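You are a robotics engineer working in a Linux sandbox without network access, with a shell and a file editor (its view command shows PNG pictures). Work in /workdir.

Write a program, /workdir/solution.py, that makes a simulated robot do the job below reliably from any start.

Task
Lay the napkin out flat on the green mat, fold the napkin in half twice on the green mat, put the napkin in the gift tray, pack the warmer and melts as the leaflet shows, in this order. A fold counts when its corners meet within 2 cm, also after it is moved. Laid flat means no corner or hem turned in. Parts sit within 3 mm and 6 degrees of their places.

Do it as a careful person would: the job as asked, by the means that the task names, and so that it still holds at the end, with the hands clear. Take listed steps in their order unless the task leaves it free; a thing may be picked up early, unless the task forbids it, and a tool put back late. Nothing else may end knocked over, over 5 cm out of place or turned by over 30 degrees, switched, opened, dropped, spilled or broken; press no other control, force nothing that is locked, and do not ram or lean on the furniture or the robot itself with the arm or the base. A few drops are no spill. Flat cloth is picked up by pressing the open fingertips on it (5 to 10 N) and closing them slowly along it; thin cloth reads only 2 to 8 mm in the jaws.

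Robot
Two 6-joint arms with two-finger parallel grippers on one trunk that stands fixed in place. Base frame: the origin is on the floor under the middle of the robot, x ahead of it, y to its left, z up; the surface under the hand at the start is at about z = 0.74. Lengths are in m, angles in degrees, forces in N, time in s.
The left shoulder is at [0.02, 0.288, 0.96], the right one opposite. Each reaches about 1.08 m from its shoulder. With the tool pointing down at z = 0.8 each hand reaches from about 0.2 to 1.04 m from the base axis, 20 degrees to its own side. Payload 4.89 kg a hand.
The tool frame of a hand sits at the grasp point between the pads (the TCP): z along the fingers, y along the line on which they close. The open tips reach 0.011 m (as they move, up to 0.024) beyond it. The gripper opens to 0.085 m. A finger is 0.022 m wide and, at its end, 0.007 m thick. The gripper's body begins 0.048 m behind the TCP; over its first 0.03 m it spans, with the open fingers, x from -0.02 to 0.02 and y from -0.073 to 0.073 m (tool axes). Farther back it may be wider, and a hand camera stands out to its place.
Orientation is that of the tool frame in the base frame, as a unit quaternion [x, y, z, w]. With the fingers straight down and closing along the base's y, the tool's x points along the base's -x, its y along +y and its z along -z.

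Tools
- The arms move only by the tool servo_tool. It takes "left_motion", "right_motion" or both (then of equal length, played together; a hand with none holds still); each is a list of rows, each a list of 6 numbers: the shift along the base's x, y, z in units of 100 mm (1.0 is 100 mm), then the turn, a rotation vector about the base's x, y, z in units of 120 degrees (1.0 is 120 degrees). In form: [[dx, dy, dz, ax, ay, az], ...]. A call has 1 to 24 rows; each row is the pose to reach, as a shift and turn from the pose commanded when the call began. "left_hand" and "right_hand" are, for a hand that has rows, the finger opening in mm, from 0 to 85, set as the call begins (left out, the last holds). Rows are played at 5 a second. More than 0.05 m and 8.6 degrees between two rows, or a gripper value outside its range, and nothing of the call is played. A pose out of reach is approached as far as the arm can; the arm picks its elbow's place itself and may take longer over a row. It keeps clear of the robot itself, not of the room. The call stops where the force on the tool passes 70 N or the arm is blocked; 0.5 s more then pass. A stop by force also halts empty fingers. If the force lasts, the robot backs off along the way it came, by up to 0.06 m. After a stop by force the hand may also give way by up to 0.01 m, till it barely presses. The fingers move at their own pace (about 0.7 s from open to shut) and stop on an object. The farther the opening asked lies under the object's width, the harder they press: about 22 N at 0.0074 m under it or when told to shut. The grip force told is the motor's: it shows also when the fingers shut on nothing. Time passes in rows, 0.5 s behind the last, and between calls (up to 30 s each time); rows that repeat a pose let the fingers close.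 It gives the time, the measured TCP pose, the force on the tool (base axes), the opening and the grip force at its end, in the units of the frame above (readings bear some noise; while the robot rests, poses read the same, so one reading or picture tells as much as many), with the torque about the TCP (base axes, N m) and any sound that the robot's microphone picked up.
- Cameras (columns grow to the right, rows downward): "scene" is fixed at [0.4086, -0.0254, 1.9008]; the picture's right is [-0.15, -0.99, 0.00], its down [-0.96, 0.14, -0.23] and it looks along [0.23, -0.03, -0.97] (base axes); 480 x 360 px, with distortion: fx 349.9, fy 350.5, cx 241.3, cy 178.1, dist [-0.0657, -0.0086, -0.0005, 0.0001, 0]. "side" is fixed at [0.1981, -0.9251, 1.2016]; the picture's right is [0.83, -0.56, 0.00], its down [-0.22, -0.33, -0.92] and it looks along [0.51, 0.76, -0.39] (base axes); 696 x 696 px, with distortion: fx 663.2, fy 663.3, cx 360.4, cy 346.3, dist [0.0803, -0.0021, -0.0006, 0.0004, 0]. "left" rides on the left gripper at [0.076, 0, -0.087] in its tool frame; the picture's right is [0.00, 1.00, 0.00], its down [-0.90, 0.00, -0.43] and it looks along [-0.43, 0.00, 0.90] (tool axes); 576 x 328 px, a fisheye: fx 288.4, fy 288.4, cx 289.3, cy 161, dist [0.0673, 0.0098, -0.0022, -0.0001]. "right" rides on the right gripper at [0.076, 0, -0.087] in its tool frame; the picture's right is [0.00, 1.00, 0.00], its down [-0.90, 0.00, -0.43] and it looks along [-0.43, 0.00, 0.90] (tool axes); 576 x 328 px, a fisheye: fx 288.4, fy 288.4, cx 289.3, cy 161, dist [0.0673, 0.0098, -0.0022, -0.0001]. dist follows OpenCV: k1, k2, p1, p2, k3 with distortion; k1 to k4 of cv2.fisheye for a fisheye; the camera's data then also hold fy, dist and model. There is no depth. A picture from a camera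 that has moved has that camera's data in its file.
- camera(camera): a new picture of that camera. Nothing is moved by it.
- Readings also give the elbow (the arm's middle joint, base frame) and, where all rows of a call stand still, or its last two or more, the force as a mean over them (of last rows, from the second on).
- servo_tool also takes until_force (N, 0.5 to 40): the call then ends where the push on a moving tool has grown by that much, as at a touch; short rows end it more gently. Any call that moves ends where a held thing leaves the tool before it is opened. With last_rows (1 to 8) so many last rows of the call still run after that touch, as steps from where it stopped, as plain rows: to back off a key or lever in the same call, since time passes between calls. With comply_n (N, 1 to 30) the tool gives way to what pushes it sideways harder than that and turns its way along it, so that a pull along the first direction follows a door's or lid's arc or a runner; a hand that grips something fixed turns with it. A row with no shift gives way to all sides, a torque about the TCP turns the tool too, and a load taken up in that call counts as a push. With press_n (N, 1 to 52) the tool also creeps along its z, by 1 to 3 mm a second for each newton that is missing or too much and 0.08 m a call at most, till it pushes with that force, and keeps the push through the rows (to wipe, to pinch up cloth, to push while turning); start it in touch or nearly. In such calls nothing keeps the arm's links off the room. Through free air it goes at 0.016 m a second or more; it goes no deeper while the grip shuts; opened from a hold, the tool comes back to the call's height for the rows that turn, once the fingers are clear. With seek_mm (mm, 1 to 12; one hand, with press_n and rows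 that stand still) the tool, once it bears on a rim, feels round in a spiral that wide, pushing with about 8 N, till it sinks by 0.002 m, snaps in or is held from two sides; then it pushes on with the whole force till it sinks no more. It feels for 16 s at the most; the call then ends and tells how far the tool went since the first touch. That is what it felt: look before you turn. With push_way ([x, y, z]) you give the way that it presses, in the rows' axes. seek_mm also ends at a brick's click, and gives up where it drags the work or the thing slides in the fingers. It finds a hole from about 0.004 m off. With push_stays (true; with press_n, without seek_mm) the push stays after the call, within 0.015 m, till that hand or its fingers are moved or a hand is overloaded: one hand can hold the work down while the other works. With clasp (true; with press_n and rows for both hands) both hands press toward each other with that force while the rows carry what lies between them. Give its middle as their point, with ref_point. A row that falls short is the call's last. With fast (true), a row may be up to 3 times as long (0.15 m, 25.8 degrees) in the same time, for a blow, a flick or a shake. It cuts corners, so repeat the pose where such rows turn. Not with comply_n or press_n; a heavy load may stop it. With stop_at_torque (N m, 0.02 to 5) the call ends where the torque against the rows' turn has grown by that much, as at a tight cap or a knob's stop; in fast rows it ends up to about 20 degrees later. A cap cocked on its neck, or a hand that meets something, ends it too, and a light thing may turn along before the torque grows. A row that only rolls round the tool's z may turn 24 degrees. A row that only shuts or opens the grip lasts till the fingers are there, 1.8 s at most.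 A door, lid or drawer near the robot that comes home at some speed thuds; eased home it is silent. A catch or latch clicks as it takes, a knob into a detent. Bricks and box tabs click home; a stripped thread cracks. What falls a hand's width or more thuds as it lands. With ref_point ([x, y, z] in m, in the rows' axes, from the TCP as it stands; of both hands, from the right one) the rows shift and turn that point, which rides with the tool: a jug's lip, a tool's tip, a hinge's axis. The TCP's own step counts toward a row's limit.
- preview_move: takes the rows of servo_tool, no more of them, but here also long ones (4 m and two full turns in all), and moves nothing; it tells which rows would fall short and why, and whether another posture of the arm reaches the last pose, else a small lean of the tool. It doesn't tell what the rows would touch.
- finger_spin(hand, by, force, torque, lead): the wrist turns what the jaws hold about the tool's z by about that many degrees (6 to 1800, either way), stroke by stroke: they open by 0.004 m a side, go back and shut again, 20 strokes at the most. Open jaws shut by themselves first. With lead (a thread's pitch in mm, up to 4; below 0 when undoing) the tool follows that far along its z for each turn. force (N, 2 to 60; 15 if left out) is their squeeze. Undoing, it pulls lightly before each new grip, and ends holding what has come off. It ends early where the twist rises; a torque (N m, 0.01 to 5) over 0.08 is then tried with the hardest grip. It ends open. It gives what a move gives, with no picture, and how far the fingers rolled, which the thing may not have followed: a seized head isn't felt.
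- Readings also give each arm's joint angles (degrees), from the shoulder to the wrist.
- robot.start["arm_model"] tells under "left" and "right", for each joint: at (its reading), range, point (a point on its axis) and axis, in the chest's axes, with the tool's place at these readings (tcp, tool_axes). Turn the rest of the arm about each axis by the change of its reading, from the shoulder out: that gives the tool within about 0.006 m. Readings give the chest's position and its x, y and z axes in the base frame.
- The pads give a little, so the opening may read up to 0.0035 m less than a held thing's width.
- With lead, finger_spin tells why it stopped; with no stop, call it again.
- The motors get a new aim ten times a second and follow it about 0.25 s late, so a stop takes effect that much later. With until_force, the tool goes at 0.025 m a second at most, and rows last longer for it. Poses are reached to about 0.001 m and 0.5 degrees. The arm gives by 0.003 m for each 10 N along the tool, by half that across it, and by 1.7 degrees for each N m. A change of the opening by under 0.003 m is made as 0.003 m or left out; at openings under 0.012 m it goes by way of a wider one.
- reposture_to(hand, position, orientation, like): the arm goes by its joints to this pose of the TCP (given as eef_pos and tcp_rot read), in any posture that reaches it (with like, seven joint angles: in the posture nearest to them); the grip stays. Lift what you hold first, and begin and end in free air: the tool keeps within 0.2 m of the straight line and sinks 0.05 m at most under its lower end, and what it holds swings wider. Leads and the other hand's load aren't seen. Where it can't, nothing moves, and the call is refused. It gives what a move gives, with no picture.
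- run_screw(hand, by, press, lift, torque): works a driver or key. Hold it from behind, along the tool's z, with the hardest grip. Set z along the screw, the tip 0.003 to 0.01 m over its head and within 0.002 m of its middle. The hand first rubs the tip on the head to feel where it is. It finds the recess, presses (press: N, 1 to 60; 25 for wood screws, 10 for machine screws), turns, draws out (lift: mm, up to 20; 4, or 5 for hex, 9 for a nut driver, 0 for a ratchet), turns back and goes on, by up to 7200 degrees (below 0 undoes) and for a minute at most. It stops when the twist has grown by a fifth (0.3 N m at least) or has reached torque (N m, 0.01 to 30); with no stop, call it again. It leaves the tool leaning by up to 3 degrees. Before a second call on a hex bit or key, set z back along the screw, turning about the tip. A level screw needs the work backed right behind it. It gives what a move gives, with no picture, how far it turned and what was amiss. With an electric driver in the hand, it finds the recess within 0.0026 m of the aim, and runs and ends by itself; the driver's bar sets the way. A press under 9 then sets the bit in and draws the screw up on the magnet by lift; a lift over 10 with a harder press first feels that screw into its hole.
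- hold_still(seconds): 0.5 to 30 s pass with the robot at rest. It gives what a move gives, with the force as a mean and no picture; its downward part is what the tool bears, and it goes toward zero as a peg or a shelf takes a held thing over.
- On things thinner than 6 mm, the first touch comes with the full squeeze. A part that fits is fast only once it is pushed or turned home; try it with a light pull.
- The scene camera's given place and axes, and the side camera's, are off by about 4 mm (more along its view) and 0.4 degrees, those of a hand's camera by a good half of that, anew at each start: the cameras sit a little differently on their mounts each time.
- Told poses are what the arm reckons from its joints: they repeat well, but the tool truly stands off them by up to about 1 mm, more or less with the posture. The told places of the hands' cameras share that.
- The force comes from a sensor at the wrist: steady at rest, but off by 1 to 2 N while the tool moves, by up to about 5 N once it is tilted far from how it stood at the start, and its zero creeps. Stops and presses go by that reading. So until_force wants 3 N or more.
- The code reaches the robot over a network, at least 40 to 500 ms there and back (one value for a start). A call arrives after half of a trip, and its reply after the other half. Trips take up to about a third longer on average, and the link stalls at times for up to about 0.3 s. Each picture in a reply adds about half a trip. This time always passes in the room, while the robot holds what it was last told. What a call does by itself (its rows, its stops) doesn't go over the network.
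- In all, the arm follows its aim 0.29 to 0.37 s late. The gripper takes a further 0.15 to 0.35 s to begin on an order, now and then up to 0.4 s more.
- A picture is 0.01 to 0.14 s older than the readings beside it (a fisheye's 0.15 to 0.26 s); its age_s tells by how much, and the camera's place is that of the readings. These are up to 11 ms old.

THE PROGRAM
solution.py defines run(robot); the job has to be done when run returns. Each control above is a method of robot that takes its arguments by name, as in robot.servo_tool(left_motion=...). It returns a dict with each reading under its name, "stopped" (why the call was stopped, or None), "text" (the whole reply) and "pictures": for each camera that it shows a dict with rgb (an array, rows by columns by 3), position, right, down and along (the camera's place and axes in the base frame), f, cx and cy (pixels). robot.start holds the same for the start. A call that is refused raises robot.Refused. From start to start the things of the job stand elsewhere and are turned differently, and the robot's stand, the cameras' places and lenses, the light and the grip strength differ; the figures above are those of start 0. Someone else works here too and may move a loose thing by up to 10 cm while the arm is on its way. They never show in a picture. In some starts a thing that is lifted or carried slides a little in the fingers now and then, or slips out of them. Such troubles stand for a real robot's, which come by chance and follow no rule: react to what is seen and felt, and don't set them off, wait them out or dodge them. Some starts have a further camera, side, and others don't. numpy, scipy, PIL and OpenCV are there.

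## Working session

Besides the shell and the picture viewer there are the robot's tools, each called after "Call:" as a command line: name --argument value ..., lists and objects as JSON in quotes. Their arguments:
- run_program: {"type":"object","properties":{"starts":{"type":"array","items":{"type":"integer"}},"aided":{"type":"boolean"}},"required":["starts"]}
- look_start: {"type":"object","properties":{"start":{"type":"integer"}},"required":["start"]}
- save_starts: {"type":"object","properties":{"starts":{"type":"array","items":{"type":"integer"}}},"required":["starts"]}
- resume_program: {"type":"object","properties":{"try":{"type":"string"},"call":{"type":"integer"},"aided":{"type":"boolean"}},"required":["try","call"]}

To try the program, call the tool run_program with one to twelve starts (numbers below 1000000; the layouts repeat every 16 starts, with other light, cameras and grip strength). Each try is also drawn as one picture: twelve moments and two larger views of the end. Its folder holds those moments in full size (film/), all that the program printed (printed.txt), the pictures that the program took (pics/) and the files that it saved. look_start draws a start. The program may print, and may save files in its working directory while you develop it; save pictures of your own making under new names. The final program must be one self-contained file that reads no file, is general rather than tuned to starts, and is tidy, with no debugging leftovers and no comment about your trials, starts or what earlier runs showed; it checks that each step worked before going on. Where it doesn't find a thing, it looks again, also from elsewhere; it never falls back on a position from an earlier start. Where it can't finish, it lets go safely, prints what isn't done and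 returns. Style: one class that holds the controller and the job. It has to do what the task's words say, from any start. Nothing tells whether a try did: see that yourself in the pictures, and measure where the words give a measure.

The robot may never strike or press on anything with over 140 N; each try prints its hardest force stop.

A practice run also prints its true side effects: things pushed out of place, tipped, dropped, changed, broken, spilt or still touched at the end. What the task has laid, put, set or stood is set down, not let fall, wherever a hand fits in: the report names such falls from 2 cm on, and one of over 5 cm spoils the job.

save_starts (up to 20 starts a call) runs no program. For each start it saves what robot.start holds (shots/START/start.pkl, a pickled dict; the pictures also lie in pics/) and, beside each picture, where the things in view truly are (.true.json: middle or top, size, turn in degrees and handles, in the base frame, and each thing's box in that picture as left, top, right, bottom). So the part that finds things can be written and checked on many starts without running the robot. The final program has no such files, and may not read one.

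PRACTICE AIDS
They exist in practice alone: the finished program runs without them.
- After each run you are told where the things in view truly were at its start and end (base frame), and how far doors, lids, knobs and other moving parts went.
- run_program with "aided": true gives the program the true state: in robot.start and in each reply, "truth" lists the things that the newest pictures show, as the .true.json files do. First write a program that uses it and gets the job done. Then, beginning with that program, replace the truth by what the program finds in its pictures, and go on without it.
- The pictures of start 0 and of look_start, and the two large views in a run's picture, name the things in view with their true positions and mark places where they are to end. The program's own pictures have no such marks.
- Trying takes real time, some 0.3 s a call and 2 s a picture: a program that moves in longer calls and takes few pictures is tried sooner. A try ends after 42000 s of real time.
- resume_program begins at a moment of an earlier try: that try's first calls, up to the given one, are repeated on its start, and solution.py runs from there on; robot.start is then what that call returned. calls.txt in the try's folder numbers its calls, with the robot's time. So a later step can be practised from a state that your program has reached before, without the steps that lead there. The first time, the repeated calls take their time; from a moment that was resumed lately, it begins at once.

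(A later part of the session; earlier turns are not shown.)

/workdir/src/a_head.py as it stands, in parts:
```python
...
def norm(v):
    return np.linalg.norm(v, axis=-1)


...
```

```bash
cd /workdir && cat > fq.py <<'E'
import re,glob,sys,numpy as np,ast
# fq.py RUN : accuracy by stage, corners in layer order
for d in sorted(glob.glob(sys.argv[1]+'_*')):
    L=open(d+'/log.txt').read().split('\n'); print('==',d[-7:],L[0].split('VAR')[-1]); line=''; order=None; swept=0
    for l in L:
        m=re.match(r'\[\d+s c([\d.]+)\] N\d+ (.*?) ?(area [\d.]+)? ?TRUE open (\S+) top (\S+) (\[\[.*\]\])',l)
        if not m: continue
        t=m.group(2); C=np.array(ast.literal_eval(m.group(6))); D=np.linalg.norm(C[:,None]-C,axis=-1); D2=np.linalg.norm((C[:,None]-C)[...,:2],axis=-1)
        f=lambda C:''.join('(%d,%d,%d)'%tuple(c) for c in C)
        if t.startswith('SEEN 0'):
            i=np.argsort(C[:,0]); n=i[:2][np.argsort(C[i[:2],1])]; fa=i[2:][np.argsort(C[i[2:],1])]; order=[fa[0],fa[1],n[1],n[0]]
            print('  flat',m.group(4),f(C[order]),[int(D2[order[k],order[(k+1)%4]]) for k in range(4)])
        elif order is None: continue
        elif t.startswith('SEEN 1'): print('  f1',f(C[order]),int(D[order[0],order[1]]),int(D[order[2],order[3]])); swept=0
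        elif t.startswith('swept') and D.max()>150: print('   sw',t[6:],f(C[order[2:]]))
        elif t.startswith('SEEN 2') and not swept: print('  f2',f(C[order]),f'{D.max():.0f}/{D2.max():.0f}'); swept=1
        elif t.startswith(('swept','swung','landed','unpl','stowed')): print(f'   {t[:4]} {D.max():.0f}/{D2.max():.0f}',f(C[order]) if t.startswith('stowed') and 'not' not in t else '',end='\n' if t.startswith('stowed') else '')
E
python3 fq.py runs/034
```

```text
== start52  0.012 0.019 0.06
  flat 0.95 (156,-155,5)(117,147,1)(-193,154,8)(-172,-171,11) [304, 310, 325, 328]
  f1 (145,13,9)(123,1,10)(-196,1,17)(-188,16,2) 25 22
   sw 0.0025 0.0032 (-162,3,29)(-159,21,0)
== start53  0.02 0.019 0.06
  flat 0.97 (123,-142,7)(123,187,1)(-210,186,1)(-202,-147,3) [329, 333, 333, 325]
  f1 (146,10,1)(144,16,6)(-189,23,3)(-188,19,2) 8 4
   sw 0.0097 0.0036 (-154,12,4)(-151,18,3)
  f2 (143,17,1)(141,22,2)(140,17,19)(123,16,12) 23/20
   swep 19/13    swun 24/18    land 23/18    unpl 23/17    stow 23/17 
   swep 38/14    swun 41/22    land 41/22    unpl 40/28    stow 40/31 
   swep 69/59    swun 74/61    land 75/59    unpl 52/45    stow 52/45 
   swep 45/36    swun 50/42    land 43/37    unpl 45/39    stow 43/38 
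   swep 42/38    swun 43/39    land 42/37    unpl 41/36    stow 41/36 
   swep 26/25 == start54  0.012 0.033 0.06
  flat 0.95 (129,-150,1)(121,171,11)(-208,174,12)(-197,-149,4) [321, 329, 323, 326]
  flat 0.97 (149,-169,1)(150,159,3)(-180,148,9)(-178,-183,6) [328, 330, 331, 327]
  f1 (141,13,1)(146,19,3)(-183,18,11)(-191,18,1) 8 12
   sw 0.0049 0.0065 (-158,2,32)(-160,13,4)
  f1 (135,14,1)(136,24,4)(-186,8,19)(-186,13,1) 10 18
   sw 0.0032 0.0029 (-153,4,28)(-155,0,28)
  f2 (137,8,1)(138,18,1)(129,17,3)(133,22,7) 16/15
   swep 13/11    swun 19/17    land 18/16    unpl 19/17    stow 19/17 
   swep 20/18    swun 25/19    land 25/19    unpl 20/19    stow 20/19 
== start55  0.02 0.033 0.06
  flat 0.95 (132,-130,1)(115,201,8)(-208,170,1)(-200,-151,4) [331, 324, 321, 332]
  f1 (143,48,1)(144,52,7)(-186,48,6)(-191,45,3) 7 6
   sw 0.0087 0.0015 (-164,41,27)(-156,34,11)
  f1 (142,40,1)(142,44,7)(-188,47,9)(-184,38,7) 7 10
   sw 0.0029 0.0 (-159,43,17)(-152,35,11)
  f1 (135,30,1)(135,34,7)(-180,48,13)(-177,41,1) 7 14
   sw 0.0029 0.0015 (-149,43,13)(-141,39,11)
== start56  0.012 0.019 0.05
  flat 0.95 (126,-149,1)(128,185,6)(-202,183,2)(-198,-139,19) [334, 330, 322, 324]
  f1 (139,46,2)(139,52,7)(-193,53,7)(-196,44,1) 7 11
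   sw 0.0042 0.0042 (-159,40,6)(-159,34,8)
  f1 (134,51,3)(135,56,7)(-180,42,1)(-171,35,1) 6 11
   sw 0.0046 0.0027 (-146,34,2)(-146,33,6)
  f2 (139,46,1)(140,50,3)(148,43,24)(122,41,18) 27/26
   swep 30/29    swun 32/30    land 33/30    unpl 32/29    stow 32/29 
   swep 32/6    swep 29/8    swun 29/8    land 30/9    unpl 31/30    stow 31/30 
   swep 32/31    swep 32/31    swep 40/31    swep 38/11 == start57  0.02 0.019 0.05
  flat 0.96 (153,-163,10)(152,152,1)(-158,181,11)(-172,-142,1) [315, 311, 323, 325]
  flat 0.97 (161,-164,2)(146,159,11)(-180,142,1)(-171,-183,10) [323, 326, 325, 332]
  f1 (133,16,1)(134,21,10)(-194,12,1)(-202,11,1) 10 8
   sw 0.0032 0.0027 (-166,8,10)(-166,10,1)
  f2 (136,18,1)(137,23,6)(135,13,17)(111,13,25) 35/28
   swep 43/36    swun 54/48    land 55/50    unpl 55/49    stow 55/49 
   swep 43/40    swun 43/43    land 45/44 == start58  0.012 0.033 0.05
  flat 0.94 (101,-136,1)(124,180,1)(-203,177,1)(-210,-149,11) [316, 327, 326, 311]
  f1 (126,45,12)(153,33,1)(-176,52,4)(-195,48,1) 31 19
   sw 0.0024 0.0032 (-165,45,14)(-158,36,28)
  f2 (123,36,2)(152,26,1)(137,50,4)(139,49,8) 31/31
   swep 31/31    swun 32/32    land 32/32    unpl 33/32    stow 33/32 
   swep 14/12    swun 15/14    land 16/15    unpl 21/20    stow 21/20 
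   swep 31/25    swun 28/22    land 28/22    unpl 32/31    stow 32/31 
   swep 30/30    swep 30/30    swun 34/34    land 34/34    unpl 34/34    stow 33/33 
== start59  0.02 0.033 0.05
== start60  0.012 0.019 0.06
  flat 0.96 (152,-145,1)(138,184,1)(-188,178,1)(-170,-156,5) [329, 326, 334, 322]
  f1 (146,11,1)(137,19,1)(-188,22,1)(-185,19,1) 12 4
   sw 0.0031 0.0029 (-157,23,9)(-156,17,2)
  f2 (142,9,1)(133,17,1)(146,21,8)(134,12,14) 16/15
   swep 16/14    swun 17/15    land 17/15    unpl 17/13    stow 17/13 
   swep 16/13    swep 34/4    swun 43/10    land 43/9    unpl 19/14    stow 17/15 
   swep 14/14    swun 15/14    land 15/14    unpl 15/15    stow 15/15 
   swep 16/16    swun 15/15    land 15/15 == start61  0.02 0.019 0.06
== start62  0.012 0.033 0.06
  flat 0.99 (147,-154,18)(146,170,3)(-188,162,1)(-178,-173,1) [324, 334, 335, 325]
  f1 (141,18,1)(143,22,6)(-193,25,1)(-192,23,1) 6 2
   sw 0.0049 0.0038 (-163,22,5)(-161,19,1)
  f2 (138,16,1)(138,19,2)(137,18,9)(132,17,16) 16/6
   swep 20/12    swun 24/18    land 24/18    unpl 23/17    stow 23/17 
   swep 18/18    swep 45/16    swun 43/12    land 43/12    unpl 39/23    stow 39/23 
   swep 31/24    swun 28/24    land 28/25    unpl 29/25    stow 29/25 
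   swep 30/26 == start63  0.02 0.033 0.06
  flat 0.98 (152,-174,1)(149,155,12)(-182,145,1)(-181,-183,1) [329, 331, 328, 333]
  f1 (138,50,3)(141,49,16)(-190,51,2)(-200,46,3) 13 11
   sw 0.0032 0.0067 (-166,36,23)(-177,36,1)
  f2 (130,54,1)(133,55,9)(141,45,4)(137,44,11) 16/14
   swep 17/15    swun 19/17    land 19/17    unpl 18/16    stow 19/16 
   swep 22/15    swun 28/16    land 28/16    unpl 21/19    stow 21/19 
   swep 65/52    swun 78/63    land 78/60    unpl 60/49    stow 57/45 
```

```bash
cd /workdir && ls && cat mk.sh && wc -l src/*.py 2>/dev/null; ls src 2>/dev/null
```

```text
crop.py
ds.py
err.json
err2.json
fake.py
fq.py
ft.py
ft2.py
geo.py
lefts.py
lg.sh
lib.py
mk.sh
mont.py
old
p1.py
p2.py
p3.py
p4.py
p5.py
p6.py
p7.py
p8.py
pick.py
pics
pk.py
runs
shots
show.py
sidecrop.py
sides.py
solution.py
src
st.py
start0
strip.py
sub.py
t1.py
t2.py
t3.py
t4.py
t5.py
tail_notes.py
tip2.py
tipcrop.py
tips1.py
v
#!/bin/sh
cd /workdir; python3 - "$1" <<'P'
import sys,ast
r=lambda n: open(f'src/{n}.py').read()
h=r('a_head'); i=h.index('\n\ndef unit'); p=r('a2_parts'); j=p.index('\n\ndef circle')
import os
s=h[:i]+p[:j]+h[i:].rstrip('\n')+'\n'+p[j:]+''.join(r(n) for n in ('b_motion','c_cloth_vision','d_cloth','e_parts_vision','f_pack','g_job') if os.path.exists(f'src/{n}.py'))
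if sys.argv[1]!='final': s+=r('z_dev')+r('x_common')+r(sys.argv[1])
ast.parse(s); open('solution.py','w').write(s)
P
   171 src/a2_parts.py
    98 src/a_head.py
   136 src/b_motion.py
   125 src/c_cloth_vision.py
   486 src/d_cloth.py
    64 src/e_parts_vision.py
   272 src/f_pack.py
    82 src/g_job.py
     5 src/run1.py
    35 src/run10.py
    31 src/run11.py
    13 src/run12.py
    34 src/run13.py
    36 src/run14.py
    30 src/run15.py
    15 src/run16.py
     9 src/run17.py
    30 src/run18.py
    19 src/run19.py
    28 src/run2.py
     7 src/run20.py
     6 src/run21.py
    13 src/run3.py
    19 src/run4.py
    27 src/run5.py
    26 src/run6.py
    31 src/run7.py
    33 src/run8.py
    34 src/run9.py
    70 src/x_common.py
    58 src/z_dev.py
  2043 total
a2_parts.py
a_head.py
b_motion.py
c_cloth_vision.py
d_cloth.py
e_parts_vision.py
f_pack.py
g_job.py
run1.py
run10.py
run11.py
run12.py
run13.py
run14.py
run15.py
run16.py
run17.py
run18.py
run19.py
run2.py
run20.py
run21.py
run3.py
run4.py
run5.py
run6.py
run7.py
run8.py
run9.py
x_common.py
z_dev.py
```

```bash
cd /workdir && cat src/a_head.py src/b_motion.py src/c_cloth_vision.py
```

```text
"""Spread, fold and pack a napkin, then pack a melt warmer and its wax melts into a gift tray."""
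from collections import namedtuple
from functools import partial

import cv2
import numpy as np
from scipy import ndimage, optimize
from scipy.spatial.transform import Rotation

HANDS = ("left", "right")
TABLE = 0.74
SHOULDER_Z = 0.96
ARM_AXIS = {"left": np.array([0.06, 0.42]), "right": np.array([0.06, -0.42])}
WRIST_TURN = 168.0     # how far a hand turns either way from the plane of its arm
TIP = 0.023            # how far nearly shut fingertips reach beyond the TCP
MAT = 0.44
NAPKIN = 0.335
INSET = 0.027          # how far from its tip a corner is pinched
ABREAST = 0.128        # how close two hands work side by side
NAPKIN_TIME = 1800.0   # the clock time after which the napkin is given up
CELL = 0.0015          # metres per pixel in top views of the mat


def unit(degrees):
    return np.array([np.cos(np.radians(degrees)), np.sin(np.radians(degrees))])


def heading(v):
    return float(np.degrees(np.arctan2(v[1], v[0])))


def wrap(degrees, period=360.0):
    return (degrees + period / 2) % period - period / 2


def norm(v):
    return np.linalg.norm(v, axis=-1)


def disc(radius):
    size = 2 * int(round(radius)) + 1
    return cv2.getStructuringElement(cv2.MORPH_ELLIPSE, (size, size))


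def project(pic, points):
    """Pixels at which a picture shows points of the base frame."""
    d = np.asarray(points, float) - pic["position"]
    x, y, z = d @ pic["right"], d @ pic["down"], d @ pic["along"]
    k = pic.get("dist", np.zeros(5))
    if pic.get("model") == "fisheye":
        r = np.maximum(np.hypot(x, y), 1e-9)
        t = np.arctan2(r, z)
        s = t * np.polyval([k[3], k[2], k[1], k[0], 1.0], t * t) / r
        u, v = x * s, y * s
    else:
        a, b = x / np.maximum(z, 1e-3), y / np.maximum(z, 1e-3)
        r2 = np.minimum(a * a + b * b, 1.5)
        s = np.polyval([k[4], k[1], k[0], 1.0], r2)
        u = a * s + 2 * k[2] * a * b + k[3] * (r2 + 2 * a * a)
        v = b * s + k[2] * (r2 + 2 * b * b) + 2 * k[3] * a * b
    return np.stack([u * pic["f"] + pic["cx"], v * pic.get("fy", pic["f"]) + pic["cy"]], -1)


def grid(centre, half_x, half_y, cell):
    """The x and y of every pixel of a top view; rows run along x, columns along y."""
    xs = centre[0] + np.arange(-round(half_x / cell), round(half_x / cell) + 1) * cell
    ys = centre[1] + np.arange(-round(half_y / cell), round(half_y / cell) + 1) * cell
    return np.stack(np.meshgrid(xs, ys, indexing="ij"), -1)


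def top_view(pic, xy, z):
    """The picture's colours on the level z, and which of them the camera really sees."""
    uv = project(pic, np.concatenate([xy, np.full(xy.shape[:-1] + (1,), z)], -1)).astype(np.float32)
    seen = cv2.remap(pic["free"], uv[..., 0], uv[..., 1], cv2.INTER_LINEAR) == 255
    rgb = cv2.remap(np.ascontiguousarray(pic["rgb"]), uv[..., 0], uv[..., 1], cv2.INTER_LINEAR)
    return rgb.astype(np.float32), seen


def tints(rgb):
    """Red over green and green over blue, as logarithms: they hardly change with shade."""
    logs = np.log(rgb + 8.0)
    return logs[..., 0] - logs[..., 1], logs[..., 1] - logs[..., 2]


def terracotta(rgb):
    """Which pixels have the napkin's colour, also where the red is overexposed."""
    red, yellow = tints(rgb)
    return (red > np.interp(rgb[..., 0], [235, 252], [0.4, 0.3])) & (red > 0.75 * yellow)


def largest(mask, weight=None):
    labels, count = ndimage.label(mask)
    if not count:
        return np.zeros(mask.shape, bool)
    sizes = ndimage.sum(mask if weight is None else weight, labels, np.arange(1, count + 1))
    return labels == 1 + np.argmax(sizes)


class GiftPacker:
    """The controller and the job.

    A pose is [x, y, z, yaw, lean x, lean y]. Yaw is the heading of the hand: its camera trails
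    and its jaws close across it. Lean is the level way in which the fingers point, in degrees.
    """

    def __init__(self, robot):
        self.robot = robot
        self.now = robot.start
        self.mat = None
        self.twist = {}
        self.tips_tried = []
        self.hems_tried = []
        self.camera_errors = {}
        self.tray = None
        self.loose = {}
        self.packed = []

    # ------------------------------------------------------------------ motion

    @staticmethod
    def attitude(pose):
        lean = Rotation.from_rotvec([pose[5], -pose[4], 0.0], degrees=True)
        return lean * Rotation.from_euler("yz", [180.0, pose[3]], degrees=True)

    @staticmethod
    def facing(hand, xy):
        """The heading of the arm's plane when the hand is over xy."""
        out = xy - ARM_AXIS[hand]
        offset = np.degrees(np.arcsin(min(0.134 / norm(out), 1.0)))
        return heading(out) + (offset if hand == "left" else -offset)

    def pose(self, hand):
        place, turn = np.array(self.now[hand + "_eef_pos"]), Rotation.from_quat(self.now[hand + "_tcp_rot"])
        along = turn.apply([0.0, 0.0, 1.0])
        lean = along[:2] / max(norm(along[:2]), 1e-9) * np.degrees(np.arccos(np.clip(-along[2], -1, 1)))
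        upright = Rotation.from_rotvec([-lean[1], lean[0], 0.0], degrees=True) * turn
        facing = self.facing(hand, place[:2])
        return np.array([*place, facing + wrap(heading(upright.apply([-1.0, 0.0, 0.0])) - facing), *lean])

    def width(self, hand):
        return self.now[hand + "_width"]

    def reaches(self, hand, pose):
        along = self.attitude(pose).apply([0.0, 0.0, 1.0])
        wrist = np.asarray(pose[:3]) - 0.242 * along
        out = wrist[:2] - ARM_AXIS[hand]
        pitch = np.arctan2(along[:2] @ out / norm(out), -along[2])
        radius = np.sqrt(max(out @ out - 0.134 ** 2, 0.0))
        return np.hypot(radius - 0.1 * np.cos(pitch), wrist[2] - 0.1 * np.sin(pitch) - SHOULDER_Z) < 0.802

    def placed(self, xy, z, yaw, lean, ahead=0.0):
        """The pose that puts the point `ahead` of the TCP at xy and z."""
        pose = np.array([*xy, z, yaw, *lean])
        pose[:3] -= self.attitude(pose).apply([0.0, 0.0, ahead])
        return pose

    def aim(self, hand, xy, z, yaw=0.0, lean=(0.0, 0.0), ahead=0.0):
        """Like placed, but where the arm would fall short the hand leans outward as needed."""
        facing, out = self.facing(hand, xy), unit(heading(xy - ARM_AXIS[hand]))
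        yaw = np.clip(yaw, facing - WRIST_TURN, facing + WRIST_TURN)
        for more in range(0, 62, 2):
            pose = self.placed(xy, z, yaw, np.asarray(lean) + more * out, ahead)
            if self.reaches(hand, pose):
                break
        return pose

    def raised(self, hand, z):
        pose = self.pose(hand)
        return self.aim(hand, pose[:2], max(z, pose[2]), pose[3], pose[4:])

    def call(self, name, **arguments):
        self.now = getattr(self.robot, name)(**arguments)
        return self.now["stopped"]

    def go(self, paths, speed=0.24, grip=None, **options):
        """Take the hands through lists of poses together. Returns why the move stopped, or None."""
        paths = {hand: [self.pose(hand), *np.atleast_2d(path)] for hand, path in paths.items()}
        count = max(len(path) for path in paths.values())
        paths = {hand: np.array(path + path[-1:] * (count - len(path))) for hand, path in paths.items()}
        spans = np.full(count - 1, 1e-3)
        for path in paths.values():
            turns = Rotation.concatenate([self.attitude(pose) for pose in path])
            steps = np.diff(path, axis=0)
            angles = np.maximum(np.degrees((turns[1:] * turns[:-1].inv()).magnitude()), norm(steps[:, 3:]))
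            spans = np.maximum(spans, np.maximum(norm(steps[:, :3]) / speed, angles / 40.0))
        knots = np.concatenate([[0.0], np.cumsum(spans)])
        pace = np.ones(int(np.ceil(knots[-1] / 0.2)) + (knots[-1] > 0.3))
        pace[[0, -1]] = 0.5
        times = np.cumsum(pace) / pace.sum() * knots[-1]
        poses = {hand: np.array([np.interp(times, knots, column) for column in path.T]).T
                 for hand, path in paths.items()}
        origin = {hand: path[0] for hand, path in paths.items()}
        for part in np.array_split(np.arange(len(times)), -(-len(times) // 24)):
            arguments = dict(options)
            for hand in paths:
                back = self.attitude(origin[hand]).inv()
                arguments[hand + "_motion"] = [
                    [*((pose[:3] - origin[hand][:3]) * 10).tolist(),
                     *((self.attitude(pose) * back).as_rotvec(degrees=True) / 120).tolist()]
                    for pose in poses[hand][part]]
                if grip and hand in grip:
                    arguments[hand + "_hand"] = float(grip[hand])
                origin[hand] = poses[hand][part[-1]]
            if self.call("servo_tool", **arguments):
                return self.now["stopped"]
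        return None

    def stay(self, hands, rows=1, grip=None, **options):
        """Rows that stand still: to open, shut or press."""
        for hand in hands:
            options[hand + "_motion"] = [[0.0] * 6] * rows
            if grip is not None:
                options[hand + "_hand"] = float(grip)
        return self.call("servo_tool", **options)

    def look(self, camera):
        return self.unmasked(camera, self.robot.camera(camera=camera)["pictures"][camera])

    def unmasked(self, camera, pic):
        """The picture with "free" added: the pixels that the camera's own fingers do not cover."""
        free = np.full(pic["rgb"].shape[:2], 255, np.uint8)
        if camera in HANDS:
            pose, half = self.pose(camera), self.width(camera) / 2
            tip = 0.027 - 0.014 * (half / 0.0425) ** 3
            for side in (-1, 1):
                for x, ys, zs in ((0.013, (-0.003, 0.011), (-0.03, tip)), (0.018, (0.0, 0.018), (-0.04, tip - 0.022)),
                                  (0.022, (-0.006, 0.034), (-0.06, tip - 0.036))):
                    box = [(sx * x, side * (half + y), z) for sx in (-1, 1) for y in ys for z in zs]
                    pixels = project(pic, pose[:3] + self.attitude(pose).apply(box))
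                    cv2.fillConvexPoly(free, cv2.convexHull(pixels.astype(np.int32)), 0)
        lab = cv2.cvtColor(np.asarray(pic["rgb"], np.float32) / 255, cv2.COLOR_RGB2Lab) * np.float32([0.7, 1, 1])
        pic = dict(pic, free=free, lab=cv2.GaussianBlur(lab, (0, 0), 0.7))
        return nudged(pic, self.camera_errors[camera]) if camera in self.camera_errors else pic

    # ------------------------------------------------------------------ seeing the mat and the napkin

    @staticmethod
    def spot_mat(pics):
        """The middle of the green square, from pictures that may each show only part of it."""
        cell = 0.004
        xy = grid((0.7, 0.1), 0.55, 0.7, cell)
        votes = np.zeros(xy.shape[:2], np.float32)
        for pic in pics:
            rgb, seen = top_view(pic, xy, TABLE)
            red, yellow = tints(cv2.GaussianBlur(rgb, (0, 0), 1.0))
            green = seen & (red < -0.1) & (yellow > 0.22)
            votes += cv2.morphologyEx(green.astype(np.uint8), cv2.MORPH_OPEN, disc(2))
        side = int(round(MAT / cell)) | 1
        inside = cv2.boxFilter(np.minimum(votes, 1.0), -1, (side, side), borderType=cv2.BORDER_CONSTANT)
        if inside.max() < 0.3:
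            return None
        return xy[inside > inside.max() - 0.002].mean(0)

    @staticmethod
    def napkin_mask(pic, xy, z):
        """Where the level z shows the napkin's terracotta, with the stripes between."""
        rgb, seen = top_view(pic, xy, z)
        rgb = cv2.GaussianBlur(rgb, (0, 0), 0.8)
        strong = seen & terracotta(rgb) & (rgb[..., 0] > 45)
        return cv2.morphologyEx(strong.astype(np.uint8), cv2.MORPH_CLOSE, disc(5)) > 0

    def see_cloth(self, pic):
        """The napkin as seen from above: its mask, its area and its outline."""
        xy = grid(self.mat + (0.07, 0.08), 0.30, 0.31, CELL)
        rgb, seen = top_view(pic, xy, TABLE + 0.003)
        rgb = cv2.GaussianBlur(rgb, (0, 0), 0.8)
        red = tints(rgb)[0]
        on_mat = seen & (np.abs(xy - self.mat).max(-1) < MAT / 2 - 0.007)
        green = on_mat & (red < -0.08)
        if green.sum() < 500:
            return None
        mat_red, mat_light = np.median(red[green]), np.median(rgb[..., 1][green])
        strong = seen & (terracotta(rgb) | on_mat & (red > 0.22)) & (rgb[..., 0] > 0.3 * mat_light)
        pale = on_mat & (red > 0.2 * mat_red) & ((rgb[..., 0] > 0.95 * mat_light) | (red > 0.25))
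        strong = cv2.morphologyEx(strong.astype(np.uint8), cv2.MORPH_CLOSE, disc(5)) > 0
        mask = cv2.morphologyEx((strong | pale).astype(np.uint8), cv2.MORPH_OPEN, disc(1)) > 0
        labels, count = ndimage.label(mask)
        sizes = ndimage.sum(strong & on_mat, labels, np.arange(count + 1)) * CELL ** 2
        mask = ndimage.binary_fill_holes(mask & (sizes > 0.0003)[labels])
        rim = mask & ~ndimage.binary_erosion(mask) & ndimage.binary_erosion(seen, iterations=3)
        if rim.sum() < 20:
            return None
        return {"xy": xy, "rgb": rgb, "mask": mask, "area": mask.sum() * CELL ** 2, "outline": xy[rim]}

    @staticmethod
    def inward_at(cloth, point, radius=0.045):
        """The way from a point of the outline into the napkin, and how much of a disc there it fills."""
        near = cloth["xy"][cloth["mask"]] - point
        near = near[norm(near) < radius]
        if not len(near):
            return 0.0, 0.0
        return heading(near.mean(0)), len(near) * CELL ** 2 / (np.pi * radius ** 2)

    @staticmethod
    def edges_round(outline, tip, inward, nearest, farthest):
        """The angle between the two edges at some distance from a tip, and the point where they would meet."""
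        ring = outline[(norm(outline - tip) > nearest) & (norm(outline - tip) < farthest)]
        across = (ring - tip) @ unit(inward + 90)
        edges = []
        for points in (ring[across > 0], ring[across <= 0]):
            if len(points) < 8:
                return 0.0, tip
            middle = points.mean(0)
            way = np.linalg.svd(points - middle, full_matrices=False)[2][0]
            edges.append((middle, way * np.sign(way @ (middle - tip))))
        (first, one), (second, other) = edges
        angle = abs(wrap(heading(one) - heading(other)))
        if not 30 < angle < 150:
            return angle, tip
        return angle, first + one * np.linalg.solve(np.column_stack([one, -other]), second - first)[0]

    def corner_near(self, cloth, place, inward, within):
        """The tip of the outline near a place, and how far it is from being a plain square corner."""
        outline = cloth["outline"]
        near = outline[norm(outline - place) < within]
        if len(near) < 8:
            return None
        tip = near[np.argmin(near @ unit(inward))]
        angle = self.edges_round(outline, tip, inward, 0.008, 0.04)[0]
        wide, apex = self.edges_round(outline, tip, inward, 0.04, 0.11)
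        cut = (tip - apex) @ unit(inward)
        flaw = max((angle - 90) / 24, (90 - angle) / 42, abs(wide - 90) / 16, cut / 0.011, norm(tip - apex) / 0.018)
        return {"tip": tip, "inward": inward, "angle": angle, "wide": wide, "gap": cut, "flaw": flaw, "clean": flaw < 1.35}

    @staticmethod
    def square_corner(cloth, tip, ways):
        """Where two edges meet that run along ways from about a tip. None if they are not seen."""
        if cloth is None:
            return None
        for within in (0.025, 0.012):
            local = (cloth["outline"] - tip) @ ways.T
            edges = [local[(np.abs(local[:, 1 - k] - 0.026) < 0.016) & (np.abs(local[:, k]) < within), k] for k in (0, 1)]
            if min(map(len, edges)) < 8:
                return None
            tip = tip + [np.median(edge) for edge in edges] @ ways
        return tip

    def corners(self, cloth):
        """The four corners of a napkin that lies roughly square, counterclockwise from the near left one."""
        turn = wrap(cv2.minAreaRect(cloth["outline"].astype(np.float32) * 1000)[2], 90)
        return [self.corner_near(cloth, self.mat, inward, 1.0) for inward in turn - 45 + 90 * np.arange(4)]

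    def measure(self, cloth):
        """The lengths of the four sides, and how far the outline strays from them."""
        tips = np.array([corner["tip"] for corner in self.corners(cloth)])
        sides = np.roll(tips, -1, 0) - tips
        inside = np.min([(cloth["outline"] - tip) @ unit(heading(side) + 90) for tip, side in zip(tips, sides)], 0)
        return norm(sides), np.abs(inside).max()

    def is_flat(self, cloth):
        corners, (sides, stray) = self.corners(cloth), self.measure(cloth)
        return (all(corner["clean"] and np.abs(corner["tip"] - self.mat).max() < MAT / 2 for corner in corners)
                and sides.min() > NAPKIN - 0.027 and stray < 0.017 and cloth["area"] > 0.91 * NAPKIN ** 2)

    def is_folded(self, cloth, times):
        sides, stray = self.measure(cloth)
        wanted = NAPKIN / 2 * np.array([1, 2, 1, 2] if times == 1 else [1, 1, 1, 1])
        return np.abs(sides - wanted).max() < 0.03 and stray < 0.025
```

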